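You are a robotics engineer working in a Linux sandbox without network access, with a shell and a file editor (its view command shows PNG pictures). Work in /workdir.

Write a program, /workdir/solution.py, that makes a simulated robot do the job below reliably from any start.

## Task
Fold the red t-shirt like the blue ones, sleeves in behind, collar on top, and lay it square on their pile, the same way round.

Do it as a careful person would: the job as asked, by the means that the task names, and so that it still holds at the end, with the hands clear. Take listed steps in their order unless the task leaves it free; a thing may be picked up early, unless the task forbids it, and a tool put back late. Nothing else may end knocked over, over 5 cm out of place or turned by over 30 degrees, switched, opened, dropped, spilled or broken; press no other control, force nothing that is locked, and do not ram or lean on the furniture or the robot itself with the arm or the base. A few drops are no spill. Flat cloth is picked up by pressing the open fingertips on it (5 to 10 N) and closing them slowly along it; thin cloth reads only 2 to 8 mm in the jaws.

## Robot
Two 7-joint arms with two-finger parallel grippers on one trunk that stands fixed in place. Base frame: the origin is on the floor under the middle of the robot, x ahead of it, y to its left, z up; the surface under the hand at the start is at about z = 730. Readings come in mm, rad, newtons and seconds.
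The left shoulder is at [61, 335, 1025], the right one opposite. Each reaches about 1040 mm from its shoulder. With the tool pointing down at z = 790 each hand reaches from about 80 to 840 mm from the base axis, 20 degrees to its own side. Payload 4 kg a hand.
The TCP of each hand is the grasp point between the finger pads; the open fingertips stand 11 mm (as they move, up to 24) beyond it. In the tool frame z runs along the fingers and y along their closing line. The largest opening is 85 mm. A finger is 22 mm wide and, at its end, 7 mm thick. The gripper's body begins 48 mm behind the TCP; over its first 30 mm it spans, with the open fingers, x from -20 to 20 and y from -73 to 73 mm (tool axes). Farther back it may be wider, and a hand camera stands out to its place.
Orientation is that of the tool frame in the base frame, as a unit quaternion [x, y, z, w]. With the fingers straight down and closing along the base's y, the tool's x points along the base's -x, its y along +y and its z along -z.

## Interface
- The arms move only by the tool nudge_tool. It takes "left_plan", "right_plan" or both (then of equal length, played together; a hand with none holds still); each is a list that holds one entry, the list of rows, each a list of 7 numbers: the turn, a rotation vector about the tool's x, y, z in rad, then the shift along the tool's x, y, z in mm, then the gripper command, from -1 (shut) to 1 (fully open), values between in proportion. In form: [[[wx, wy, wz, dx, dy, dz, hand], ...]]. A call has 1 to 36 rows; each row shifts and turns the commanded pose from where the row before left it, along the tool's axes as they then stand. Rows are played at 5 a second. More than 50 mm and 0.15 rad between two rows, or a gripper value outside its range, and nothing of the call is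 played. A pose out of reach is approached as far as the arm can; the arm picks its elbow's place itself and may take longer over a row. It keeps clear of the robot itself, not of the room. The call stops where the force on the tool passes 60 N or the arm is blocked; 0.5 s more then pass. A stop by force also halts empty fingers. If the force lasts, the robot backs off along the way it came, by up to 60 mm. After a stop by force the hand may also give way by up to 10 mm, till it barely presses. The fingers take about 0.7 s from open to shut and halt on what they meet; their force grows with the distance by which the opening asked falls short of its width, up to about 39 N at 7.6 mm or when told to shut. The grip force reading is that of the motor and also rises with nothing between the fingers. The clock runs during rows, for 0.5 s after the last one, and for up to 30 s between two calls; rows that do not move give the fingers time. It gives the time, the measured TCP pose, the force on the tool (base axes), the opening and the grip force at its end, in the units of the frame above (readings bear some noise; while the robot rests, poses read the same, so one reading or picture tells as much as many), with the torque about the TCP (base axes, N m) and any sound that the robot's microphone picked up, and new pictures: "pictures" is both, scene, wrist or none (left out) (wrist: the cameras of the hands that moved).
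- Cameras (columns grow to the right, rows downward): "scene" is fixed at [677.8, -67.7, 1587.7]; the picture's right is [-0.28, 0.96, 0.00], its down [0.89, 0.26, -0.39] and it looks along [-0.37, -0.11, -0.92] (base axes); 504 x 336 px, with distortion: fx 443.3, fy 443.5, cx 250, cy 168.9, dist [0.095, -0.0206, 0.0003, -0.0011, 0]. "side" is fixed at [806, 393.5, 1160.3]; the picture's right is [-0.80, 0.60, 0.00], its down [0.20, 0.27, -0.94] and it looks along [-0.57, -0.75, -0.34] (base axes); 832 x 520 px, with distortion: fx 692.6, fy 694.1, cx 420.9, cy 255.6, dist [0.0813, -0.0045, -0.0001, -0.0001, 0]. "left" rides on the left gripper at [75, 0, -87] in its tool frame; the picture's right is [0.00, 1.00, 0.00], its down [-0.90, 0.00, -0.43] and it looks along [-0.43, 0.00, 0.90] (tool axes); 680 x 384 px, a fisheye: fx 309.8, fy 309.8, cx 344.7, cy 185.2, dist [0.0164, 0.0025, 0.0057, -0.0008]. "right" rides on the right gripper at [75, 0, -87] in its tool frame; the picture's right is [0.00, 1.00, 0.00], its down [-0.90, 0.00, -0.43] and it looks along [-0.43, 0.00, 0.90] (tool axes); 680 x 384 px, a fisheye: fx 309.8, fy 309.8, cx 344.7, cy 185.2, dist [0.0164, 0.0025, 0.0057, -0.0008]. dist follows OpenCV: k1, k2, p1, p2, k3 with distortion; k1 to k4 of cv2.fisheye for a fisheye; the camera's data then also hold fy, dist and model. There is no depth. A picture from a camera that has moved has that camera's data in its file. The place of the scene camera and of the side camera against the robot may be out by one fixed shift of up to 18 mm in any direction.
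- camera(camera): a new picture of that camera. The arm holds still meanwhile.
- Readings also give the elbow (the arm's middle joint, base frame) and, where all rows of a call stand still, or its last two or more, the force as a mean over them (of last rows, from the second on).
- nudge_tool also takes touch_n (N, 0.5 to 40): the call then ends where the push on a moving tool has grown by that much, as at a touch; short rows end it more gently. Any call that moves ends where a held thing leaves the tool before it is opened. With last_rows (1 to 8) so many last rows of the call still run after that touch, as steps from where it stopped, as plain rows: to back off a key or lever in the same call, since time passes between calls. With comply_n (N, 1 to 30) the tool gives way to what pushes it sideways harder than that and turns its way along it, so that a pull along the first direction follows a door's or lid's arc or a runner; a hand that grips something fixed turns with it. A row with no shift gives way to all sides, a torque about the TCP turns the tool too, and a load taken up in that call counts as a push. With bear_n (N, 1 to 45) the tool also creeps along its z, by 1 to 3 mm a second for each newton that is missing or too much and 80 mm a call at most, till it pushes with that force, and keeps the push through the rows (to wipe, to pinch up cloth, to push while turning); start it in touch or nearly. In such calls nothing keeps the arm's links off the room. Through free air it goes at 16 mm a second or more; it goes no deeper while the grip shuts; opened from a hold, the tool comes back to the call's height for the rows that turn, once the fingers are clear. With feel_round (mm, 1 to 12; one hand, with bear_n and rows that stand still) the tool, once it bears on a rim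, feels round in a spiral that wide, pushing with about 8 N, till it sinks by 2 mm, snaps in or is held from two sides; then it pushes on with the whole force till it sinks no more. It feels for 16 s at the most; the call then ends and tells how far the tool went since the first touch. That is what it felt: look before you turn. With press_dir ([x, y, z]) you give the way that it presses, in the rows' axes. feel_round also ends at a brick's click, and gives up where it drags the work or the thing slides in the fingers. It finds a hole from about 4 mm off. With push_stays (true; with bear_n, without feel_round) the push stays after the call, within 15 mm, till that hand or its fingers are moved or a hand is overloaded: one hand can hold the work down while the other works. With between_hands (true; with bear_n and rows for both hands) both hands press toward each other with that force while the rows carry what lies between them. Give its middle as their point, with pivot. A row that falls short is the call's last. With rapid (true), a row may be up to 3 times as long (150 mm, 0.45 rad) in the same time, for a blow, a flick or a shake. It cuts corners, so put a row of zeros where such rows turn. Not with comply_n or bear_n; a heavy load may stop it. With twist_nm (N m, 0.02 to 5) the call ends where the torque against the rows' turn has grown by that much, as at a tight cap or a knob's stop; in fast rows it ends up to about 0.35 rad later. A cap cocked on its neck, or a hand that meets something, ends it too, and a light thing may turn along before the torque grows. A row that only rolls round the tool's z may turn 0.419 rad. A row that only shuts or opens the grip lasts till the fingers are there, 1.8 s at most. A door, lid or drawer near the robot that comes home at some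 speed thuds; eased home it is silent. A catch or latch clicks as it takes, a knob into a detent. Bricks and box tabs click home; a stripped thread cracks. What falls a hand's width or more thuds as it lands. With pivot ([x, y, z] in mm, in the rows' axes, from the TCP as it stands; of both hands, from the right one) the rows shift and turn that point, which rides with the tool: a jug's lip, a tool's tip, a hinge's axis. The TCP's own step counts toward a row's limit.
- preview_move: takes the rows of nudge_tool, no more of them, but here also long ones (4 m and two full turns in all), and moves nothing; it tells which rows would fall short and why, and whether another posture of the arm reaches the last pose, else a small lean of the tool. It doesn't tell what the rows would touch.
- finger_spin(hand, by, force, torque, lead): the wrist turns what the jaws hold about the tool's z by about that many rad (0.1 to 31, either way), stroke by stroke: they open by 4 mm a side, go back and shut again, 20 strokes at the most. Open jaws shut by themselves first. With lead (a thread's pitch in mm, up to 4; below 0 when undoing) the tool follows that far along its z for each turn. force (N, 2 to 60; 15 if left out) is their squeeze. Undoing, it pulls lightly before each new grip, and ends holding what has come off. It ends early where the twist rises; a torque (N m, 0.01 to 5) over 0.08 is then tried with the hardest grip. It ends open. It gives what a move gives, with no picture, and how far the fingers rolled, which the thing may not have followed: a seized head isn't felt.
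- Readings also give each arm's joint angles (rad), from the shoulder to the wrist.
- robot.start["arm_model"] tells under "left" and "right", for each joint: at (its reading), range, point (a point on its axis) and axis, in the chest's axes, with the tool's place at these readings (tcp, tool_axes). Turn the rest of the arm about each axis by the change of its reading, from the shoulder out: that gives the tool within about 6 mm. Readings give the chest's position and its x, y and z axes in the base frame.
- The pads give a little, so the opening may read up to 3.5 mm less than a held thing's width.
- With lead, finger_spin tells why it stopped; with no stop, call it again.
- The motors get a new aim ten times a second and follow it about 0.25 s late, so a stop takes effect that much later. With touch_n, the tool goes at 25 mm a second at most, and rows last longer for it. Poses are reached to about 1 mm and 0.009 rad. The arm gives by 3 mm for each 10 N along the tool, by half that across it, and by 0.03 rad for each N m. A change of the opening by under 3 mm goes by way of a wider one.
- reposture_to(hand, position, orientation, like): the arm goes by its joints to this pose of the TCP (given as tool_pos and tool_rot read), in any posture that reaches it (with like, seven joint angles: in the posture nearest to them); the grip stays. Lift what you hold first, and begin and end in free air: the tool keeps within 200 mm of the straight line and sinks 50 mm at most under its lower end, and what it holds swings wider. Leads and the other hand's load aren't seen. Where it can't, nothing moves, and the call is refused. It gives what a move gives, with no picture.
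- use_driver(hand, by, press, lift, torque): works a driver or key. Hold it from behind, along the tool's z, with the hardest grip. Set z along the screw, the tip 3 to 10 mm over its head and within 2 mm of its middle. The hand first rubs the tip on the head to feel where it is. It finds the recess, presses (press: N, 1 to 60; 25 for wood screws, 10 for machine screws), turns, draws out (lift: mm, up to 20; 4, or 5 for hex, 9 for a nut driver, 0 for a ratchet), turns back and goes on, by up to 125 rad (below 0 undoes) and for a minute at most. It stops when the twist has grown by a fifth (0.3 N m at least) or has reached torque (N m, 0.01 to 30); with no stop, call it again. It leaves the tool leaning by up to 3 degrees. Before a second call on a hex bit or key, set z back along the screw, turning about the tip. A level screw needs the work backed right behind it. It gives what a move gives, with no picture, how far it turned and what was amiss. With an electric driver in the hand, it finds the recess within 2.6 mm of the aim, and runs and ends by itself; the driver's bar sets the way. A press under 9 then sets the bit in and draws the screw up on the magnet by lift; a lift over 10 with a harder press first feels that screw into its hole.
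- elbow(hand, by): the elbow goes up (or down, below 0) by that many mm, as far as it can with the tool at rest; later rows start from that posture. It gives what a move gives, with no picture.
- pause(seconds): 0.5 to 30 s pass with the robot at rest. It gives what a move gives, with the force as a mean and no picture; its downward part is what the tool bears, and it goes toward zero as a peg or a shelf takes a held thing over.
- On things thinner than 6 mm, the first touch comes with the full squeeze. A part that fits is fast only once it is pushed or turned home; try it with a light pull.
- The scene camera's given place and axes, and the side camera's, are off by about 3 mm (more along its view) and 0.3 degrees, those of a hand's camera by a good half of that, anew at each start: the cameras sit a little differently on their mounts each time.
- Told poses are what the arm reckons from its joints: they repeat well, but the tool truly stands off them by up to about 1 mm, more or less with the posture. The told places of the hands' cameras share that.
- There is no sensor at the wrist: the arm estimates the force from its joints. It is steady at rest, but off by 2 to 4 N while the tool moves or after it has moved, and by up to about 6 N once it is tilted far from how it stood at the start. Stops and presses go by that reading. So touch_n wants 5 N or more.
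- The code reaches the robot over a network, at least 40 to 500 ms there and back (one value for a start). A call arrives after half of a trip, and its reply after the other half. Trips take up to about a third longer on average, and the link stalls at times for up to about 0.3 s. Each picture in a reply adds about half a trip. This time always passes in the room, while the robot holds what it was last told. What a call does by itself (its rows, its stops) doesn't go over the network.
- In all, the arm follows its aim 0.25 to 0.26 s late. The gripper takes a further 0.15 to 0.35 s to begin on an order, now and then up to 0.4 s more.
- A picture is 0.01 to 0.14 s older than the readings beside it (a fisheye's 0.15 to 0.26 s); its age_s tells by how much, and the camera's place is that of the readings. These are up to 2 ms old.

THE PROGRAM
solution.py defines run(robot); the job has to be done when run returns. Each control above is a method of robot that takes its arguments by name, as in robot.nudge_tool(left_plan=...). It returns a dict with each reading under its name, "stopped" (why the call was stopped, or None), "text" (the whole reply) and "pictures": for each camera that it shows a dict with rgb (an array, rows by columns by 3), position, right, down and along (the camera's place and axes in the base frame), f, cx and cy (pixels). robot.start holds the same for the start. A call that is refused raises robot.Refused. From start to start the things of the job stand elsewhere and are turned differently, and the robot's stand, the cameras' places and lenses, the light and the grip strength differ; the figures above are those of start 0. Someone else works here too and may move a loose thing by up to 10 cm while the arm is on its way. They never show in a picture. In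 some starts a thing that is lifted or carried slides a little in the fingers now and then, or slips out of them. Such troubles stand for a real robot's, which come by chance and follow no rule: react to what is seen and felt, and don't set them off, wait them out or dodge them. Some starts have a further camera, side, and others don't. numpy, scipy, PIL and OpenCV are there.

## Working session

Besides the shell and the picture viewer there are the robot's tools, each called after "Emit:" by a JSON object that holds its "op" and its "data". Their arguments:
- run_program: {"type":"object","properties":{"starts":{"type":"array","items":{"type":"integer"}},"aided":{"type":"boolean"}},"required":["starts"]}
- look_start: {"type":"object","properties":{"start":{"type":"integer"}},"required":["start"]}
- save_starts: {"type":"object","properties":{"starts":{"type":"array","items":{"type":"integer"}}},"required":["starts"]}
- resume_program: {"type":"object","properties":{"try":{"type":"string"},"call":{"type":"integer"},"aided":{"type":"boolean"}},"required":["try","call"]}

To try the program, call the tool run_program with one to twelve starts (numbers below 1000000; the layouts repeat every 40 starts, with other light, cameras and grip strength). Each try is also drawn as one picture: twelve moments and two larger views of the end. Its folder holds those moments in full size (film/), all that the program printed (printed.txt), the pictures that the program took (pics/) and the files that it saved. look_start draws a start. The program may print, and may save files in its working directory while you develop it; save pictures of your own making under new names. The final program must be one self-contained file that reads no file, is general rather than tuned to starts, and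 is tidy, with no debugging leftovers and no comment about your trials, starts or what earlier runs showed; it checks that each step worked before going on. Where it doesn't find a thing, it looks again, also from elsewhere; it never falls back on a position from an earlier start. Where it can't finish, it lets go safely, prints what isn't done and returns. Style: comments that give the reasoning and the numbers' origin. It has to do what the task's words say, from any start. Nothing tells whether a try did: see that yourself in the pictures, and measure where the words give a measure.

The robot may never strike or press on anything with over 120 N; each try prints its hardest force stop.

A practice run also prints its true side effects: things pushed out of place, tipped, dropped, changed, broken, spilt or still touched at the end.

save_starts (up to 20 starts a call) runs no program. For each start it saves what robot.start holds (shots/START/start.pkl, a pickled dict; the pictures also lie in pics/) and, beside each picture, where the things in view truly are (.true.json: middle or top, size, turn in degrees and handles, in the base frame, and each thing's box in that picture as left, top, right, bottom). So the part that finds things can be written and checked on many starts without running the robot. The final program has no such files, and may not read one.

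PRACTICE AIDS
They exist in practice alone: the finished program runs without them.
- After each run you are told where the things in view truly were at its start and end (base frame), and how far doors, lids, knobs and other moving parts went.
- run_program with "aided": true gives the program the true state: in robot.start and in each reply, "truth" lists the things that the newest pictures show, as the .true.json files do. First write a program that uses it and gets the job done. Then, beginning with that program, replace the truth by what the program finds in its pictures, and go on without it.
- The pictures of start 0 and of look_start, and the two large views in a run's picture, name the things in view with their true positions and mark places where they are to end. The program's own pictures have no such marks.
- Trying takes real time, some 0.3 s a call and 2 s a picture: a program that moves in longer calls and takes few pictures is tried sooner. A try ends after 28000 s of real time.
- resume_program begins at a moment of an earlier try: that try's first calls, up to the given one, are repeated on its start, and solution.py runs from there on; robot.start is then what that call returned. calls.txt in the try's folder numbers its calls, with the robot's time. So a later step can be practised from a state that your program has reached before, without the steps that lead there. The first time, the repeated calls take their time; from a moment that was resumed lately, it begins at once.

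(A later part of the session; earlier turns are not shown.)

```bash
cd /workdir; head -c 29000 src/e_steps.py
```

```text
# ---------------------------------------------------------------------------------------------
# The steps
# ---------------------------------------------------------------------------------------------
# Cloth that hangs from the hands is laid flat by lowering them along a 45 degree line: it then
# neither slides nor buckles, and the face that looks the way they go comes to lie downward.
LAYING = 30.0       # mm a row while laying


def spot(hand, at, bench, camera=None):
    """A pinch at a point, with the camera standing out about that way if the hand can stand upright there.

    Else it leans outward about its closing line, so that both fingertips press. By the back wall
    it must: a lean of 28 degrees draws the camera back over the fingertips.
    """
    out = outward(hand, at)
    lean = max(lean_needed(hand, at, bench.surface(at)), 28 if at.real > bench.back - 150 else 0)
    if lean > 50:
        raise Setback(f"the {hand} hand cannot get down to the cloth")
    # The camera stands out 110 mm at most: by the side wall it is not turned.
    turn = angle(camera / out) if camera and lean == 0 and at.imag > bench.right + 190 else 0
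    return pose(at, bench.surface(at), angle(out) + np.clip(turn, -ROLL_RANGE, ROLL_RANGE), lean * out)


def ridge(hand, at, bench, way, lean=0):
    """A pinch that raises a ridge along `way`, the camera standing out that way too.

    The hand leans along the ridge by as near to `lean` as reach allows. A lean across it
    lifts one fingertip off the cloth, so that counts five times as much, and stays small.
    """
    along, across = np.meshgrid(np.arange(-24, 43, 3), np.arange(-14, 15))
    leans = (along + 1j * across) * way
    cost = np.where(in_reach(hand, at, bench.surface(at), leans), np.abs(along - lean) + 5 * np.abs(across), np.inf)
    if np.isinf(cost.min()):
        raise Setback(f"the {hand} hand cannot get down to the cloth")
    return pose(at, bench.surface(at), nearest_turn(angle(way), angle(outward(hand, at))), leans.flat[np.argmin(cost)])


def on_one_level(bench, choices, way):
    """The first of these places for a ridge along `way` where the pile's edge doesn't lift one fingertip."""
    levels = bench.pile.outside(choices[:, None] + 25j * way * np.array([1, -1]))
    return choices[np.argmax(np.minimum(np.maximum(levels.min(axis=1), -levels.max(axis=1)), 22))]


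def shortfall(hand, at, height, way, most_lean=125):
    """By how far a place must be shifted along `way` for the hand to get there with room to spare."""
    return next((shift for shift in range(0, 600, 10)
                 if lean_needed(hand, at + shift * way + 25 * outward(hand, at), height) <= most_lean), 600)


def leaning(hand, p, lean):
    """A pose with as much of this lean as the arm can manage: near its shoulder the wrist cannot draw back far."""
    leans = lean * np.linspace(1, 0, 9)
    return pose(p[AT], p[HEIGHT], p[ROLL], leans[np.argmax(in_reach(hand, p[AT], p[HEIGHT].real, leans))])


def tucked(hand, at, height):
    """A plain pose with a lean that draws the camera back over the fingertips, away from a wall."""
    return plain(hand, at, height) + pose(0, 0, 0, 28 * outward(hand, at))


def abreast(x, y, span, height):
    """Poses of both hands side by side, the left one at (x, y)."""
    return {"left": plain("left", complex(x, y), height), "right": plain("right", complex(x, y - span), height)}


def span_of(arms):
    left, right = (arms.pose(h) for h in HANDS)
    return np.hypot(*np.abs(left - right)[[AT, HEIGHT]])


def trailing_tip(arms, bench, view):
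    """The end of the cloth that trails to the left; it is looked at again if the picture may cut it off."""
    for _ in range(3):
        if not view.red.any():
            break
        cloth = view.places[view.red]
        tip = cloth[np.argmax(cloth.imag)]
        if view.seen[np.abs(view.places - tip) < 25].all():
            view.keep("tail", [tip])  #DEV
            return Tip.of(view, tip)
        view = bench.view(arms.look({"left": eye("left", tip, 470)}))
    raise Setback("the shirt's trailing end was not seen")


def open_out(arms, bench, corner):
    """Take a crumpled shirt by a corner, and work along to a hold on one side's shoulder and hem."""
    # Hung from a hem corner the shirt is 790 mm long, and its lowest point is the opposite sleeve.
    # Drawn over the bench, that point trails last, where the other hand can pinch it.
    hang = complex(bench.near + 320, bench.left - 150)
    hang -= 1j * shortfall("right", hang, 825, -1j)
    aside = complex(hang.real - 60, max(hang.imag, corner[AT].imag) + 340)
    arms.pinch({"right": corner}, others={"left": plain("left", aside, 370, OPEN)})
    arms.move({"right": arms.pose("right", up=150)}, {"right": plain("right", hang, 815)}, settle=3)
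    pictures = arms.look({"right": plain("right", hang - 600j, 340), "left": eye("left", hang - 130j, 470)})
    arms.check_hold("right")
    tail = trailing_tip(arms, bench, bench.view(pictures[1:]))
    arms.pinch({"left": spot("left", tail.within(22), bench)})

    # Held by the two, the shirt hangs doubled, and its deeper half (up to 540 mm with the sag) ends in the
    # other sleeve. That may lie in the sag as in a hammock, so the line is drawn taut to tip it out.
    span = span_of(arms)
    x, y = max(bench.near + 50, 330), bench.left - 70
    arms.move({"left": arms.pose("left", up=120)}, abreast(x, y, span, 610), settle=3)
    span = arms.tighten(20, most=820 - span, anchor="left") - 15
    end = complex(x + 480, y - 60)
    arms.move(abreast(x + 20, y, span, 540), abreast(x + 410, y, span, 170), {"left": tucked("left", end, 25)}, step=LAYING)
    arms.check_hold(*HANDS)
    arms.release("left")
    view = bench.view([arms.look({"left": eye("left", complex(x + ahead, y - 350), 520)})[0] for ahead in (280, 50)])
    match = Rim(view).match(toward(130))
    held = arms.pose("right")[AT]
    side = min((1, -1), key=lambda side: abs(match.at(HEM_CORNER, side) - held))
    shoulder = match.shoulder_hold(side)
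    note("diagonal: span", span, "score", match.score, "way", angle(match.way), "side", side, "corner off", abs(match.at(HEM_CORNER, side) - held), "shoulder", shoulder)  #DEV
    view.keep("diag", [match.at(shoulder, side)] if shoulder else [], match.at(POINTS)[match.gaps < 14])  #DEV
    # If the right hand has a hem corner, the body runs 40 degrees off the fold, and that side's sleeve lies flat.
    as_meant = abs(angle(match.way) - 130) < 22 and abs(match.at(HEM_CORNER, side) - held) < 210 and span > 640
    if as_meant and shoulder and match.score > 60:
        arms.pinch({"left": spot("left", match.at(shoulder, side), bench)})
        lay_side(arms, bench, abs(shoulder - HEM_CORNER) - 32)
    else:
        arms.move({"right": tucked("right", held + 110, 35)}, step=LAYING)
        arms.release("right")
        pass_on(arms, bench, end)


def handover_place(bench):
    return complex(max(bench.near + 70, 330), bench.left - 280)


def pass_on(arms, bench, tip):
    """Draw the tip that the left hand had out toward the right one, which begins anew with it.

    Having hung lowest, it is a hem corner, or else a sleeve: then a hem corner hangs lowest next time.
    """
    note("pass_on")  #DEV
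    place = handover_place(bench)
    aside = plain("right", complex(400, min(place.imag - 380, -335)), 350, OPEN)
    arms.pinch({"left": spot("left", tip, bench)}, others={"right": aside})
    arms.move({"left": arms.pose("left", up=200)}, {"left": plain("left", place + 150 * unit(tip - place), 170)},
              {"left": plain("left", place, 15), "step": LAYING})
    arms.check_hold("left")
    arms.release("left")


def lay_side(arms, bench, span):
    """Lay the shirt, held by one side's shoulder and hem, from the back toward the robot: its other side comes out flat."""
    # The collar hangs 95 mm beyond the left hand. It may pass the things on the left behind, where they stand farther off.
    y = bench.left - 65
    x = bench.back - 100
    x -= shortfall("left", complex(x, y), 650, -1)
    arms.move({h: arms.pose(h, up=130) for h in HANDS}, abreast(x, y, span - 10, 650), settle=3)
    span = arms.tighten()
    # The sleeve hangs 560 mm deep. Only the far half must be flat: over the last stretch the
    # left hand draws away from those things, and the rest sinks in folds.
    arms.move(abreast(x - 15, y, span, 565), abreast(x - 350, y, span, 240),
              abreast(x - 480, y - 90, span - 90, 30), step=LAYING)
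    arms.check_hold(*HANDS)
    arms.release(*HANDS)


class Line:
    """A line of cloth held between the hands, which turn with it so as not to twist the cloth.

    Its `way` points from the right hand to the left one.
    """

    def __init__(self, arms, stretch=0):
        self.arms = arms
        left, right = self.start = np.array([arms.pose(h) for h in HANDS])
        self.middle, self.way = (left[AT] + right[AT]) / 2, unit(left[AT] - right[AT])
        self.span = abs(left[AT] - right[AT]) + stretch

    def at(self, middle, height, way=None, lean=0j):
        way = way or self.way
        return {hand: pose(middle + end * self.span * way, height, p[ROLL] + angle(way / self.way), lean)
                for hand, end, p in zip(HANDS, (0.5, -0.5), self.start)}

    def carry(self, clear, middle, height, way, lean=0j):
        """Lift it straight to `clear`, and take it to hang still at a place, turning in small steps."""
        parts = np.linspace(0, 1, 5)[1:]
        self.arms.move(self.at(self.middle, clear),
                       *(self.at(self.middle + (middle - self.middle) * part, clear + (height - clear) * part,
                                 self.way * toward(angle(way / self.way) * part), lean * part) for part in parts), settle=3)


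def place_for_strip(bench, side, width):
    """The middle and direction with which the strip best fits the free room, aslant.

    Aslant, the hands can take it side by side afterward. Each cost is a trespass in mm, weighted.
    """
    way, x, y = np.meshgrid(toward(np.arange(30, 61, 5)), np.arange(200, 460, 10), np.arange(150, 550, 10))
    way, middle = way.ravel(), (bench.near + x + 1j * (bench.left - y)).ravel()
    outline = (np.linspace(-345, 345, 15)[:, None] + np.array([-0.5j, 0.5j]) * (width + 20)).ravel()
    cloth = middle[:, None] + way[:, None] * outline
    # The holds farthest from their shoulders: the left hand's now, and the right hand's in the cross fold.
    left_far = np.abs(middle + way * (295 + 0.5j * side * width) - SHOULDER["left"])
    right_far = np.abs(middle - way * (25 + 0.4j * width) - SHOULDER["right"])

    def over(excess):
        return np.maximum(excess, 0).reshape(len(middle), -1).max(axis=1)
    cost = (over(bench.near - 30 - cloth.real) + 3 * over(cloth.real - bench.back + 40)
            + 3 * over(cloth.imag - bench.left - 45) + 0.5 * np.maximum(10 - bench.pile.outside(cloth), 0).sum(axis=1)
            + 0.2 * over(left_far - 800) + 2 * over(left_far - 930) + 1.5 * over(right_far - 725) + 0.2 * angle(way))
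    if bench.things.size:
        cost += 2 * over(50 - cKDTree(xy(bench.things)).query(xy(cloth))[0])
    best = np.argmin(cost)
    note("strip at", middle[best] - complex(bench.near, bench.left), angle(way[best]), "cost", cost[best])  #DEV
    return middle[best], way[best]


def strip_width(bench):
    """Round folds and the later steps make the folded shirt some 25 mm wider than the strip is laid."""
    return bench.pile.width - 17


def fold_lengthwise(arms, bench, match, side, upper, lower):
    """Fold both sides, with their sleeves, in behind, in one move.

    Pinched up along one fold line, that side drops behind the front. The far side hangs lowest:
    it is laid down going backward, and the front is then laid forward over it.
    """
    width = strip_width(bench)
    upper -= 22 * match.way
    lower = on_one_level(bench, lower + match.way * np.r_[30:90:5, 25, 20], match.way)
    # The cameras stand out toward the collar, where they end on top as the hands lean; unless the wrist can't roll so far.
    camera = match.way * (1 if abs(angle(match.way / outward("left", upper))) < ROLL_RANGE else -1)
    note("J pinch", upper, lower, "u", ((lower - match.origin) / match.way).real, "off pile", bench.pile.outside(lower))  #DEV
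    arms.pinch({"left": ridge("left", upper, bench, camera), "right": ridge("right", lower, bench, match.way)}, width=PINCH + 9)
    line = Line(arms, stretch=20)
    middle, way = place_for_strip(bench, side, width)
    forward = 1j * side * way
    end = middle + forward * width / 2 + way * (LENGTH / 2 + ((line.middle - match.origin) / match.way).real)
    # The sleeve's tip hangs 363 mm and half the width below the hands. They turn back where the
    # far fold line has reached the bench: 25 mm beyond it and 15 mm higher, as the cloth bends in a curve.
    turning = end - forward * (width + 25)
    line.carry(250, turning + forward * 235, width + 250, way)
    line.span = arms.tighten()
    arms.move(line.at(turning, width + 15, way), line.at(end - forward * 25, 25, way),
              {**line.at(end, 8, way), "step": 14}, step=28)
    arms.check_hold(*HANDS)
    arms.release(*HANDS)


def pinch_both_edges(arms, bench, view, box, behind, inside, way, lean=0, tilt=0):
    """Pinch a folded shirt so far `behind` its collar and `inside` both its sides, raising ridges along `way`."""
    own, along = box.local(view.places[view.red]), box.length / 2 - behind
    across = own.imag[np.abs(own.real - along) < 15]
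    arms.pinch({hand: ridge(hand, box.at(complex(along, edge - side * inside)), bench, way, lean)
                + pose(0, 0, 0, -1j * side * tilt * box.way)
                for hand, edge, side in zip(HANDS, (across.max(), across.min()), (1, -1))}, width=DEEP_PINCH)
    return Line(arms)


def fold_across(arms, bench, view, strip):
    """Pinch the strip up where its cross fold belongs, draw the hem end in, and roll it under."""
    # The round fold and the laying on the pile take up about 16 mm of the length.
    line = pinch_both_edges(arms, bench, view, strip, bench.pile.length + 16, 46, -1j * strip.way)
    # At this height 130 mm of the collar end still lie on the bench, which keeps the side folds shut.
    path = [(10, 40), (215, 250), (230, 250), (-40, 230), (-220, 35), (-235, 15)]
    arms.move(*(line.at(line.middle + strip.way * along, height) for along, height in path), step=LAYING)
    arms.check_hold(*HANDS)
    arms.release(*HANDS)


def lay_on_pile(arms, bench, view, packet):
    """Carry the folded shirt by both its edges, with all their layers, and lay it on the pile, fold first."""
    pile, top = bench.pile, bench.pile_top
    # The hem end lies beneath from 140 mm behind the collar. Fingers that pinch tilted inward and
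    # carry upright arch the cloth between them, and the arch holds the collar up.
    line = pinch_both_edges(arms, bench, view, packet, 162, 21, packet.way, lean=-10, tilt=13)
    way, own = pile.way * line.way / packet.way, packet.local(line.middle)
    rear = packet.length / 2 + own.real
    # The collar end droops all the same, and would land in pleats. So it is let down beyond the pile, to be
    # drawn back over its edge in the next step. Where the left hand cannot reach, all is laid to the left
    # and less far beyond: with less than half of its width on the pile, the shirt would shove that along.
    for along in np.linspace(pile.length / 2 - 25, rear - pile.length / 2, 8):
        end = pile.at(complex(along, own.imag))
        short = 1j * pile.way * shortfall("left", end + way * line.span / 2, top + 25, 1j * pile.way, most_lean=66)
        if abs(short) < 135:
            break
    note("landing", along, abs(short))  #DEV
    line.carry(top + rear + 35, end + short - pile.way * (rear - 10), top + rear + 35, way)
    snap(arms, "hang")  #DEV
    # The hands lean ahead to keep the collar from being swept under; the right one a little
    # to the right, since its elbow would else swing toward the wall.
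    ahead = {"left": pile.way, "right": toward(max(angle(outward("right", end - way * line.span / 2)) - 6, -20))}
    legs = [{h: leaning(h, p, lean * ahead[h]) for h, p in line.at(end + short - pile.way * back, top + height, way).items()}
            for back, height, lean in ((rear - 10, rear - 10, 0), (30, 65, 22), (0, 25, 22))]
    arms.move(*legs[:-1], {**legs[-1], "step": 15}, step=LAYING)
    arms.check_hold(*HANDS)
    if short:
        arms.release("left")
        arms.move({"right": arms.pose("right") - pose(short, 0, 0)}, step=15)
        arms.check_hold("right")
    arms.release(*(h for h in HANDS if arms.holds(h)))
    snap(arms, "laid")  #DEV


def draw_square(arms, bench, view, end):
    """Draw the folded shirt to its place on the pile by the corners of its collar end (1) or its fold (-1).

    Drawn by the fold, all its loose ends trail, and are combed flat.
    """
    pile, top, way = bench.pile, bench.pile_top, end * bench.pile.way
    own = pile.local(view.places[view.red])
    across = own.imag[end * own.real > np.max(end * own.real) - 110]
    middle = (across.max() + across.min()) / 2
    # The holds are beside the collar, 100 mm from the middle line. There the shoulders' edge lies
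    # 21 mm behind the collar's tips. The fold springs back a little when it is let go.
    inside, behind = (23, 21) if end > 0 else (20, -2)
    holds = {side: view.rim_along(pile.at(1j * (middle + side) + 40 * (end < 0)), way) - inside * way for side in (100, 0, -100)}
    goals = {side: pile.at(1j * side) + way * (pile.length / 2 + BLUR - behind - inside) for side in holds}
    note("MEND", end, np.array([pile.local(v) for v in holds.values()]), np.array([pile.local(v) for v in goals.values()]))  #DEV

    def draw(**sides):
        arms.pinch({h: ridge(h, holds[side], bench, pile.way) if lean_needed(h, holds[side], top) < 5 else spot(h, holds[side], bench)
                    for h, side in sides.items()}, width=PINCH + 5)
        held = {h: arms.pose(h, up=22) for h in sides}
        drawn = {h: held[h] + pose(goals[side] - holds[side], 0, 0) for h, side in sides.items()}
        snap(arms, "pinched")  #DEV
        arms.move(held, drawn, {h: p - pose(0, 18, 0) for h, p in drawn.items()}, step=15)
        arms.check_hold(*sides)
        arms.release(*sides)
    if max(lean_needed("left", at, top) for at in (holds[100], goals[100])) <= 50:
        draw(left=100, right=-100)
    elif end < 0 and abs(goals[0] - holds[0]) > 40:
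        draw(right=0)       # so long a draw by one corner would skew the folds
    else:
        # The right hand takes both corners in turn: first the one that pulls the cloth, rather than pushes it.
        for side in (100, -100)[::1 if middle < 0 else -1]:
            draw(right=side)
    snap(arms, "drawn")  #DEV


def let_go(arms, bench):
    """After a setback: put down what the hands still hold, over the free room, and get clear."""
    holding = [h for h in HANDS if arms.holds(h)]
    empty = [h for h in HANDS if h not in holding]
    try:
        # An arm may have been stopped by its elbow meeting the wall, so that goes up first.
        for hand in HANDS:
            if arms.swing(hand) > 45:
                arms.call("elbow", hand=hand, by=200)
        if empty:
            arms.move({h: arms.pose(h, up=max(0, 200 - arms.pose(h)[HEIGHT].real), gap=OPEN) for h in empty})
        # Cloth that is hardly lifted is left where it lies, which keeps the folds made so far.
        if any(arms.pose(h)[HEIGHT].real > bench.pile_top + 70 for h in holding):
            # Two hands draw a fifth nearer each other, in case the cloth between them is overstretched.
            now = np.array([arms.pose(h) for h in holding])
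            places = complex(bench.near + 330, bench.left - 340) + 0.8 * (now[:, AT] - now[:, AT].mean())
            aside = {h: plain(h, complex(380, SHOULDER[h].imag + (150 if h == "left" else -50)), 400, OPEN) for h in empty}
            arms.move({**aside, **{h: plain(h, at, max(now[:, HEIGHT].real.mean(), 150)) for h, at in zip(holding, places)}},
                      {h: plain(h, at, 90) for h, at in zip(holding, places)})
    except Setback as why:
        print(f"While putting the shirt down, {why}.")
        note("let_go:", why)  #DEV
    try:
        if holding:
            arms.release(*holding)
    except Setback as why:
        print(f"While letting go, {why}.")
        note("let_go2:", why)  #DEV
def snap(arms, tag, c="side"):  #DEV
    if not DEV_SNAP: return  #DEV
    try: r = arms.robot.camera(camera=c)  #DEV
    except arms.robot.Refused: r = arms.robot.camera(camera="scene")  #DEV
    snap.n = getattr(snap, "n", 0) + 1; arms.n += 1  #DEV
    cv2.imwrite(f"snap_{snap.n:02d}_{tag}.png", list(r["pictures"].values())[0]["rgb"][..., ::-1])  #DEV
    for t in r.get("truth") or []:  #DEV
        if "red t" in t["name"]: note("   snap", tag, np.array(t["own_corners"] + [t["neck"]], int).tolist(), t["top_z"])  #DEV
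DEV_SNAP = True  #DEV
```

```bash
cd /workdir; tail -c +29001 src/e_steps.py; cat src/f_run.py
```

```text
# ---------------------------------------------------------------------------------------------
# Choosing the step
# ---------------------------------------------------------------------------------------------
STEPS = 30          # looks in all: a fold takes five to ten
MENDS = 4           # times that an end is drawn to its place on the pile before the shirt is folded anew


def fitting_steps(bench, taken, setbacks):
    """Look, and give the steps that fit what is seen, the best first, each with its arguments; None when done."""
    view, top = bench.survey()
    if not view.shows_shirt():
        raise Setback("the red shirt was not seen")
    outline = bench.pile._replace(length=bench.pile.length + 2 * BLUR, width=bench.pile.width + 2 * BLUR)
    if top.shows_shirt() and outline.outside(view.places[view.red].mean()) < 0:
        laid = Folded(top, outline.way)
        mends = next(k for k, step in enumerate([*taken[::-1], None]) if step is not draw_square)
        top.keep("onpile", [*outline.corners()], laid.box.corners())  #DEV
        note("PACKET misfit", laid.misfit(outline) * 100, (laid.box.corners() - outline.corners()) / outline.way, "mends", mends)  #DEV
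        # The aim is well within what is allowed; with each mend less of a margin will do.
        if laid.misfit(outline) < 0.7 + 0.3 * mends / MENDS:
            yield None
        if mends < MENDS and laid.print_shows > 0.5 and abs(laid.box.width - outline.width) < 60 and laid.box.length < outline.length + 60:
            collar, fold = laid.off_ends(outline)
            yield draw_square, top, 1 if collar > fold and taken[-1:] != [lay_on_pile] else -1
    else:
        # The steps leave the collar between the pile's direction and 60 degrees to the left.
        shirt = Folded(view, toward(28))
        view.keep("box", [], shirt.box.corners()) if shirt.print_shows > 0.7 and shirt.box.width < 350 else 0  #DEV
        if shirt.box.length > LENGTH - 40 and shirt.neat(outline.width - 10):
            yield fold_across, view, shirt.box
        if -30 < shirt.box.length - outline.length < 45 and shirt.neat(outline.width - 2):
            yield lay_on_pile, view, shirt.box

    rim = Rim(view)
    match, tips = rim.match(1j), tips_of(view)
    side = max((1, -1), key=lambda side: match.shows(side, "side", "sleeve", "shoulder"))
    laid_out = match.score > 75 and 50 < angle(match.way) < 130
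    print_in_place = view.print_on(view.red, near=match.at(PRINT))[1] > 0.2
    print_up = print_in_place or view.print_on(view.red)[1] > 0.45
    note("MATCH score", match.score, "way", angle(match.way), "side", side, "corner", 0, "shoulder", 0, "front", 100 * print_in_place + print_up, {e: int(100 * match.shows(side, e)) for e in ("hem", "side", "armpit", "cuff", "sleeve", "shoulder", "neck")})  #DEV
    view.keep("see", [match.at(PRINT), tips[0].at], match.at(POINTS)[match.gaps < 14])  #DEV
    if laid_out and print_in_place and match.shows(side, "cuff", "sleeve") > 0.5:
        ends = rim.fold_line(match, side, strip_width(bench) / 2 + 13)      # the round fold takes up 13 mm
        if ends:
            yield fold_lengthwise, match, side, *ends

    # Opened out from the hem corner that is on the left when the print is up, the shirt comes to lie print up.
    shirt = Folded(view, toward(40))
    if laid_out:
        corner = match.at(HEM_CORNER, 1 if print_up else -1)
    elif print_up and shirt.box.length > LENGTH - 80 and shirt.box.width < 360 and taken[-1:] != [open_out]:
        corner = shirt.box.corners()[2]
    else:
        corner = handover_place(bench) if taken[-1:] == [open_out] and not setbacks else np.inf
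    starts = [(tip, depth) for tip in tips if abs(tip.at - corner) < 140 and setbacks < 2 for depth in (12, 25, 40, 55)]
    # Other tips are taken in turn, lest a bad one be tried for ever.
    starts += [(tip, depth) for depth in (12, 60) for tip in tips[setbacks // 2 % 3:]]
    for tip, depth in starts:
        at = tip.within(depth)
        clear = at.real > bench.near + 20 and bench.right + 100 < at.imag < bench.left - 110 and abs(bench.pile.outside(at)) > 25
        if clear and lean_needed("right", at, 0) < 45:
            note("   start", at, depth, "wanted" if len(starts) > 2 * len(tips) else "")  #DEV
            # Raised high, the hand lies level with its camera on top: the cloth must then leave the fingers downward.
            yield open_out, spot("right", at, bench, -tip.inward)
    raise Setback("no corner of the shirt is within reach")


def run(robot):
    arms, bench, taken, setbacks = Arms(robot), None, [], 0
    DEV_T0[0] = arms.reading["time"]  #DEV
    for left in range(STEPS, 0, -1):
        try:
            bench = bench or Bench(arms)
            for choice in fitting_steps(bench, taken, setbacks):
                if choice is None:
                    print("The red shirt lies folded on the pile.")
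                    note("DONE")  #DEV
                    return
                # A step that has led nowhere four times running gives way to the next best.
                step, *arguments = choice
                if step is open_out or taken[-4:].count(step) < 4:
                    break
            # To begin anew with too few steps left would only leave the shirt in a worse state.
            if left < (6 if step is open_out else 2):
                break
            if step in DEV_STOP: return  #DEV
            if arms.reading["time"] > DEV_T0[0] + DEV_T and step is open_out: return  #DEV
            if step is open_out and taken[-1:] in ([lay_on_pile], [draw_square]) and not DEV_REDO: return  #DEV
            taken.append(step)
            note("STEP", step.__name__)  #DEV
            step(arms, bench, *arguments)
            setbacks = 0
        except Setback as why:
            setbacks += 1
            print(f"Trying again, since {why}.")
            note("SETBACK", why)  #DEV
            let_go(arms, bench)
    print("The red shirt does not lie neatly folded on the pile: it did not come right in the steps allowed.")
DEV_T0, DEV_T, DEV_REDO = [0], 330, False  #DEV
DEV_STOP = ()  #DEV
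```

```bash
cd /workdir; cat src/c_see.py; cat tmp/ed.py; cat tmp/off.py; cat tmp/q5.py; cat build.sh
```

```text
# ---------------------------------------------------------------------------------------------
# Seeing
# ---------------------------------------------------------------------------------------------
CELL = 2.0          # mm a pixel of the view from above: about what a hand camera resolves from 550 mm
CLOTH = 3.0         # the height of a shirt lying flat
BLUR = 6.0          # red cloth shows so much farther out than blue cloth of the same size
FOLDED = 20.0       # the height of a folded shirt's outline

# The right half of the open gripper in its own camera's picture: columns from the middle, rows.
OWN_FINGER = np.array([(103, 226), (130, 226), (172, 280), (195, 297), (243, 293), (258, 315), (292, 384),
                       (0, 384), (0, 364), (64, 364), (100, 380), (124, 342), (96, 272)])


def disc(radius):
    size = 2 * int(radius / CELL) + 1
    return cv2.getStructuringElement(cv2.MORPH_ELLIPSE, (size, size))


def seen_from(picture, places, heights):
    """A fisheye picture's colours at these places, as parts of the bench's white, and their weights."""
    colour = np.log(cv2.GaussianBlur(picture["rgb"].astype(np.float32), (0, 0), 0.6) + 4)
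    white = (colour[..., 1] > np.percentile(colour[..., 1], 80)) & (np.abs(colour[..., 0] - colour[..., 1]) < 0.25)
    colour = np.exp(colour - np.median(colour[white], axis=0)).astype(np.float32)

    ray = np.dstack([places.real, places.imag, BENCH_Z + heights]) - picture["position"]
    across = ray @ picture["right"] + 1j * (ray @ picture["down"])
    off_axis = np.arctan2(np.abs(across), ray @ picture["along"])
    pixel = unit(across) * off_axis * np.polyval([*picture["dist"][::-1], 1], off_axis ** 2)
    pixel[off_axis > 1.1] = -9
    column = (picture["cx"] + picture["f"] * pixel.real).astype(np.float32)
    row = (picture["cy"] + picture["fy"] * pixel.imag).astype(np.float32)

    free = np.ones(colour.shape[:2], np.uint8)
    for side in (1, -1):
        cv2.fillPoly(free, [np.int32(OWN_FINGER * [side, 1] + [picture["cx"], 0])], 0)
    free = cv2.distanceTransform(np.pad(free, 1), cv2.DIST_L2, 3)[1:-1, 1:-1]
    # Steep and near views count most: there a fold's height shifts it least.
    far = np.linalg.norm(ray, axis=-1)
    weight = np.clip(cv2.remap(free, column, row, cv2.INTER_LINEAR) / 12 - 0.15, 0, 1) ** 2
    return cv2.remap(colour, column, row, cv2.INTER_LINEAR), weight * (ray[..., 2] / far) ** 16 * (400 / far) ** 4


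def largest_patch(mask):
    """A mask's largest piece, with its holes (the print) filled."""
    mask = cv2.morphologyEx(mask.astype(np.uint8), cv2.MORPH_OPEN, disc(2))
    mask = cv2.morphologyEx(mask, cv2.MORPH_CLOSE, disc(4))
    outlines = cv2.findContours(mask, cv2.RETR_EXTERNAL, cv2.CHAIN_APPROX_NONE)[0]
    patch = np.zeros_like(mask)
    if outlines:
        cv2.drawContours(patch, [max(outlines, key=cv2.contourArea)], 0, 1, cv2.FILLED)
    return patch > 0


class Box(namedtuple("Box", "middle way length width")):
    """A rectangle on the bench; `way` points along its length, to the collar where it has one."""

    @classmethod
    def around(cls, points):
        middle, (a, b), turn = cv2.minAreaRect(xy(points).astype(np.float32))
        return cls(complex(*middle), toward(turn if a > b else turn + 90), max(a, b), min(a, b))

    def facing(self, way):
        """The same rectangle, described from that one of its four directions which is nearest to `way`."""
        quarters = round(angle(way / self.way) / 90)
        sizes = (self.width, self.length) if quarters % 2 else (self.length, self.width)
        return Box(self.middle, self.way * 1j ** quarters, *sizes)

    def at(self, own):
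        return self.middle + self.way * own

    def local(self, at):
        return (at - self.middle) / self.way

    def outside(self, at):
        """How far places lie outside the rectangle; below 0 within it."""
        own = self.local(at)
        return np.maximum(np.abs(own.real) - self.length / 2, np.abs(own.imag) - self.width / 2)

    def corners(self):
        return self.at(np.array([a * self.length + b * self.width for a in (0.5, -0.5) for b in (0.5j, -0.5j)]))


class View:
    """The bench between two corners as from straight above, pieced together from pictures."""

    def __init__(self, pictures, low, high, surface=lambda at: np.zeros(at.shape)):
        self.places = np.arange(high.real, low.real, -CELL)[:, None] + 1j * np.arange(high.imag, low.imag, -CELL)
        heights = surface(self.places) + CLOTH
        colours, weights = map(np.array, zip(*(seen_from(p, self.places, heights) for p in pictures)))
        self.seen = weights.sum(0) > 0
        colour = (colours * weights[..., None]).sum(0) / (weights.sum(0)[..., None] + 1e-30)
        colour[~self.seen] = 1
        self.colour = colour  #DEV
        self.bright = colour[..., 1].astype(np.float32)
        # Log ratios to green don't change in a shadow. The red cloth reads about 0.55 and 0.15,
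        # the blue -0.25 and 0.3; the bounds lie halfway to the bench's white.
        reddish, bluish = np.log(colour[..., 0] / colour[..., 1]), np.log(colour[..., 2] / colour[..., 1])
        self.tint = np.hypot(reddish, bluish)
        # A raised fold shows at another place in each picture, so only what is red in all good ones counts.
        agreed = np.all((colours[..., 0] > np.exp(0.27) * colours[..., 1]) | (weights <= 0.02 * weights.max(0)), axis=0)
        self.red = largest_patch(agreed & (reddish > 0.27) & (bluish > -0.03))
        self.any_blue = (reddish < -0.05) & (bluish - reddish > 0.27)
        self.blue = largest_patch(self.any_blue)

    def shows_shirt(self):
        """Even balled up, the shirt covers more than a square of 150 mm."""
        return self.red.sum() * CELL ** 2 > 150 ** 2

    def dark_lines(self):
        """How much darker than their surroundings narrow things are, from 0 to 1."""
        return 1 - self.bright / cv2.morphologyEx(self.bright, cv2.MORPH_CLOSE, np.ones((21, 21)))

    def rim(self):
        """The red cloth's outline, where it is not merely the end of the pictures, and its outward normals."""
        outlines = cv2.findContours(self.red.astype(np.uint8), cv2.RETR_EXTERNAL, cv2.CHAIN_APPROX_NONE)[0]
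        if not outlines:
            raise Setback("the red shirt was not seen")
        cells = tuple(max(outlines, key=len)[:, 0, ::-1].T)
        points = sum(np.roll(self.places[cells], k) for k in range(-2, 3)) / 5
        sense = np.sign(np.sum((points.conjugate() * np.roll(points, -1)).imag))
        normals = -1j * sense * unit(np.roll(points, -5) - np.roll(points, 5))
        true = cv2.erode(self.seen.astype(np.uint8), disc(6))[cells] > 0
        return points[true], normals[true]

    def rim_along(self, at, way):
        """Where the red cloth ends, going from a place on it along `way`."""
        own = (self.rim()[0] - at) / way
        ahead = own.real[(np.abs(own.imag) < 5) & (own.real > 0)]
        if not ahead.size:
            raise Setback("an edge of the shirt was not seen")
        return at + way * ahead.min()

    def print_on(self, cloth, near=None):
        """The middle of the shirts' round white print on this cloth, and what part of its ring shows."""
        inner = cv2.erode(cloth.astype(np.uint8), disc(6)) > 0
        if not inner.any():
            return 0j, 0.0
        pale = inner & (self.bright > 1.25 * np.median(self.bright[inner])) & (self.tint < 0.6 * np.median(self.tint[inner]))
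        ring = np.abs(np.hypot(*np.mgrid[-32:33, -32:33]) * CELL - PRINT_RADIUS) < 4
        shows = cv2.filter2D(cv2.dilate(pale.astype(np.float32), disc(2)), -1, ring / ring.sum(), borderType=cv2.BORDER_CONSTANT)
        if near is not None:
            shows *= np.abs(self.places - near) < 35
        best = shows > 0.9 * shows.max()
        return (self.places[best].mean(), shows.max()) if best.any() else (0j, 0.0)
    def keep(self, name, marks=(), dots=()):  #DEV
        im = np.clip(self.colour[..., ::-1] * 220, 0, 255).astype(np.uint8); hi = self.places[0, 0]  #DEV
        px = lambda z: (int((hi.imag - z.imag) / CELL), int((hi.real - z.real) / CELL))  #DEV
        for z in dots: cv2.circle(im, px(z), 1, (0, 255, 255), -1)  #DEV
        for z in marks: cv2.circle(im, px(z), 5, (0, 255, 0), 2)  #DEV
        View.count = getattr(View, "count", 0) + 1  #DEV
        cv2.imwrite(f"top_{View.count:02d}{name}_{int(hi.real)}_{int(hi.imag)}.png", im)  #DEV


class Bench:
    """The room there is to work in: the bench's edge, two walls, the pile, and others' things."""

    def __init__(self, arms):
        self.arms = arms
        for hand in HANDS:
            arms.stand_upright(hand, eye(hand, 400 + 1j * SHOULDER[hand].imag, 590))
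        # Rows of pictures across all that the arms can reach; more rows if the first don't show both piles.
        pictures = []
        for row, x in enumerate((350, 740, 550, 220)):
            pictures += arms.look({h: eye(h, x + 1j * SHOULDER[h].imag, 590) for h in HANDS})
            view = View(pictures, 100 - 1150j, 1120 + 800j)
            if row > 0 and view.shows_shirt() and view.blue.sum() * CELL ** 2 > 200 ** 2:
                break
        else:
            raise Setback("the red shirt and the pile of blue ones were not both found")
        self.pile = Box.around(view.places[view.blue])
        self.pile_top = 30.0        # a first guess: two folded shirts
        self.find_edges(view)
        # Until a closer look, all is taken as free between the pile and a shirt's length from it.
        self.left = self.pile.corners().imag.max() + LENGTH
        nearer = self.look_over()
        self.measure_pile(pictures + nearer, nearer[1::2])
        self.find_things(self.view(nearer))
        arms.cleared = self.cleared
        view.keep("wide", [self.near + 1j * self.right, self.back + 1j * self.left, *self.pile.corners()])  #DEV

    def find_edges(self, view):
        """The bench stands square to the robot. Floor shows before it, and a dark seam at each wall."""
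        x, y = view.places[:, 0].real, view.places[0].imag
        pile = self.pile.corners()
        beside_pile = np.abs(y - pile.imag.max() - 330) < 220
        bench = (view.seen & (view.tint < 0.15) & (view.bright > 0.5)) | view.red
        self.near = x[(bench[:, beside_pile].mean(axis=1) < 0.5) & (x < self.pile.middle.real)].max(initial=x.min())
        dark = view.dark_lines()
        self.back = x[np.argmax(np.median(dark[:, beside_pile], axis=1) * (x > pile.real.max()))]
        on_bench = (x > self.near) & (x < self.back)
        self.right = y[np.argmax(np.percentile(dark[on_bench], 30, axis=0) * (y < self.pile.middle.imag))]

    def surface(self, at):
        """The height of what lies under the red shirt at these places."""
        return np.where(self.pile.outside(at) < 0, self.pile_top, 0.0)

    def cleared(self, p):
        """A pose, raised where the fingers would meet the pile, and leaned where the gripper would meet the side wall."""
        # At the pile's height the fingers span 90 by 22 mm, and more if they lean.
        across = 1j * toward(p[ROLL].real)
        fingers = p[AT] + np.array([26 * across, -26 * across, -0.6 * p[LEAN]])
        floor = self.pile_top + 15 if self.pile.outside(fingers).min() < 20 else 0.0
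        # The knuckles stand out by up to 73 mm, 70 mm above the fingertips.
        lack = self.right + 77 - p[AT].imag
        sideways = min(p[LEAN].imag, -np.degrees(np.arcsin(min(lack / 70, 0.6)))) if lack > 0 else p[LEAN].imag
        return pose(p[AT], max(p[HEIGHT].real, floor), p[ROLL], complex(p[LEAN].real, sideways), p[GAP])

    def view(self, pictures):
        return View(pictures, complex(self.near - 60, self.right), complex(self.back, self.left + 160), self.surface)

    def pile_view(self, pictures, height):
        """The pile and what lies round it, all taken to be at one height."""
        return View(pictures, self.pile.middle - 340 - 340j, self.pile.middle + 340 + 340j, lambda at: np.full(at.shape, height))

    def look_over(self):
        """Left and right pictures in turn. The right ones are from over the pile, where its sides don't show."""
        near, far = ({"left": eye("left", complex(self.near + x, self.pile.middle.imag + 500), 520),
                      "right": eye("right", self.pile.middle + ahead, 520)} for x, ahead in ((170, -130), (500, 180)))
        # The hand that has come farther over to the other's side withdraws first.
        off = sum(self.arms.pose(h)[AT].imag - near[h][AT].imag for h in HANDS)
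        for hand in HANDS[::-1 if off > 0 else 1]:
            if hand == "left":
                self.arms.move({hand: near[hand]})
            # So near its shoulder, the right arm would swing its elbow into the wall unless it went by its joints.
            if hand == "right" or self.arms.swing(hand) > 50:
                self.arms.stand_upright(hand, near[hand])
        return self.arms.look(near) + self.arms.look(far)

    def survey(self):
        """Views of the whole place of work and of the pile's top; notes where the pile now is."""
        pictures = self.look_over()
        self.follow_pile(self.pile_view(pictures[1::2], self.pile_top))
        top = self.pile_view(pictures[1::2], self.pile_top + FOLDED)
        # If the shirt doesn't show, look again from other places: by the bench's edge, and farther to the left.
        for x in (self.near, self.near + 450):
            view = self.view(pictures)
            if view.shows_shirt():
                return view, top
            pictures += self.arms.look({"left": eye("left", complex(x, self.left), 560),
                                        "right": eye("right", complex(max(x, 400), self.left - 520), 560)})
        return self.view(pictures), top

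    def measure_pile(self, pictures, from_above):
        """The lines of sight to the pile's print meet at the height of its top."""
        sights = []
        for picture in pictures:
            view = self.pile_view([picture], self.pile_top)
            at, shows = view.print_on(view.seen & (self.pile.outside(view.places) < -25))
            if shows > 0.6:
                x, y, z = picture["position"]
                sights.append((at, (complex(x, y) - at) / (z - BENCH_Z - self.pile_top)))
        if not sights:
            raise Setback("the print on the pile was not seen")
        at, slope = np.array(sights).T
        slope -= slope.mean()
        self.pile_top -= np.sum(at * slope.conj()).real / (np.sum(np.abs(slope) ** 2) + 0.01)
        view = self.pile_view(from_above, self.pile_top)
        box = Box.around(view.places[view.blue])
        # The print lies below the middle of a folded shirt, away from the collar.
        self.pile = box._replace(way=-box.way * np.sign(box.local(at.mean()).real))
        note("pile measured", self.pile.middle, angle(self.pile.way), box.length, box.width, "top", self.pile_top, "sights", len(sights))  #DEV

    def follow_pile(self, view):
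        """Note where the pile lies; if it is half covered, shift it by the least that leaves no blue outside and no bench inside."""
        if view.blue.sum() * CELL ** 2 > 0.8 * self.pile.length * self.pile.width:
            box = Box.around(view.places[view.blue]).facing(self.pile.way)
            if max(abs(box.length - self.pile.length), abs(box.width - self.pile.width)) < 10:
                self.pile = self.pile._replace(middle=box.middle, way=box.way)
                note("pile", self.pile.middle, angle(self.pile.way), "direct")  #DEV
                return
        cloth = cv2.dilate((largest_patch(view.red | view.any_blue) | view.red | view.blue).astype(np.uint8), disc(6)) > 0
        blue = view.places[cv2.erode(view.any_blue.astype(np.uint8), disc(4)) > 0][::3]
        bare = view.places[view.seen & ~cloth][::3]

        def shifted(change):
            return self.pile._replace(middle=self.pile.middle + complex(*change[:2]), way=self.pile.way * toward(change[2] / 3))

        def misfit(change):
            box = shifted(change)
            # Beside the collar, bench shows 35 mm deep within the box, and a little at its round corners.
            body = box._replace(middle=box.at(-15), length=box.length - 30)
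            return (np.clip(box.outside(blue), 0, 120).sum() + np.clip(-8 - body.outside(bare), 0, 120).sum()
                    + 25 * np.linalg.norm(change))
        self.pile = shifted(minimize(misfit, np.zeros(3), method="Nelder-Mead",
                                     options={"initial_simplex": 10 * np.eye(4, 3, -1), "xatol": 0.5, "fatol": 5}).x)
        note("pile", self.pile.middle, angle(self.pile.way))  #DEV

    def find_things(self, view):
        """Whatever is tinted or dark on the bench, and is no shirt, must not be brushed."""
        at = view.places
        shirts = cv2.dilate(view.red.astype(np.uint8), disc(50)) > 0
        things = ((view.tint > 0.17) | (view.dark_lines() > 0.25)) & ~shirts & (at.imag > self.pile.corners().imag.max() + 60)
        things &= (at.real > self.near + 20) & (at.real < self.back - 40)
        things = cv2.morphologyEx(things.astype(np.uint8), cv2.MORPH_OPEN, disc(2)) > 0
        self.things = at[things]
        self.left = self.things.imag.min(initial=self.pile.corners().imag.max() + 700)
        note("bench near", self.near, "back", self.back, "right", self.right, "left", self.left)  #DEV
def sub(f,a,b):
    s=open(f).read(); assert s.count(a)==1,(f,a,s.count(a)); open(f,'w').write(s.replace(a,b))
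def between(f,a,b,new):
    s=open(f).read(); i=s.index(a); j=s.index(b,i); open(f,'w').write(s[:i]+new+s[j:])
A,B,C,D,E,F=['/workdir/src/'+n+'.py' for n in ('a_head','b_arms','c_see','d_shirt','e_steps','f_run')]
import os,sys,json,glob,re,numpy as np,cv2
os.chdir('/workdir/tmp')
exec(open('/workdir/solution.py').read())
def note(*a): print(*[np.round(v, 1) if isinstance(v, (float, complex, np.ndarray, np.floating)) else v for v in a])
def loadp(f):
    j=json.load(open(f[:-4]+'.json')); p={k:(np.array(v) if isinstance(v,list) else v) for k,v in j.items()}; p['rgb']=cv2.imread(f)[...,::-1].copy(); return p
def wrist(d): return [f for f in sorted(glob.glob(f'/workdir/runs/{d}/pics/*.png')) if f.endswith(('left.png','right.png'))]
def bench_of(d):
    L=open(f'/workdir/runs/{d}/log.txt').read(); B=Bench.__new__(Bench)
    w=re.search(r'bench near.*',L).group(0).split(); B.near,B.back,B.right,B.left=[float(w[i]) for i in (2,4,6,8)]
    w=re.search(r'pile measured.*',L).group(0).split(); B.pile=Box(complex(w[2]),toward(float(w[3])),float(w[4]),float(w[5])); B.pile_top=float(w[7]); B.things=np.array([])
    return B
import pickle
def sv(f):
    a,b=pickle.load(open(f,'rb')); v=View.__new__(View); v.__dict__.update(a); B=Bench.__new__(Bench); B.__dict__.update(b); B.pile=Box(*b['pile']); return v,B
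def svs(d): return sorted(glob.glob(f'/workdir/tmp/sv_{d}_*.pkl'))
import sys,re
exec(open('/workdir/tmp/v.py').read())
ims=[]
for s in sys.argv[2:]:
    d=glob.glob(f'/workdir/runs/{int(sys.argv[1]):03d}_start{s}')[0]
    L=open(d+'/log.txt').read().split('\n')
    sees=[]
    for l in L:
        g=re.match(r'SEE box \(([^)]*)\) (\S+) (\S+) (\S+) .*\) (\S+)$',l)
        if g and float(g[5])>70 and float(g[4])<350: sees.append((complex(g[1]),float(g[2]),float(g[3]),float(g[4])))
    B=sorted(glob.glob(d+'/top_*box*.png'))
    u=[sees[0]]+[b for a,b in zip(sees,sees[1:]) if abs(a[2]-b[2])>50]
    col=[]
    for f,(m,a,l,w) in zip(B[:2],u):
        x1,y1=map(int,f[:-4].split('_')[-2:]); im=cv2.imread(f); way=np.exp(1j*np.radians(a)); H=730 if l>500 else 420
        own=(l/2+20-np.arange(H))[:,None]+1j*(180-np.arange(360))
        p=m+way*own
        o=cv2.remap(im,((y1-p.imag)/2).astype('f4'),((x1-p.real)/2).astype('f4'),cv2.INTER_CUBIC)
        o=np.clip((o.astype(float)-20)*1.5,0,255).astype('u1')
        cv2.line(o,(180,0),(180,15),(0,255,0)); cv2.putText(o,s,(3,20),0,0.6,(255,0,0),2); col.append(o)
    c=np.vstack(col); ims.append(np.pad(c,((0,1150-len(c)),(0,0),(0,0))))
cv2.imwrite('/workdir/tmp/a.png',np.hstack(ims))
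#!/bin/bash
cd /workdir; cat src/a_head.py src/b_arms.py src/c_see.py src/d_shirt.py src/e_steps.py src/f_run.py "$@" > solution.py; python3 -m py_compile solution.py && wc -l solution.py
```

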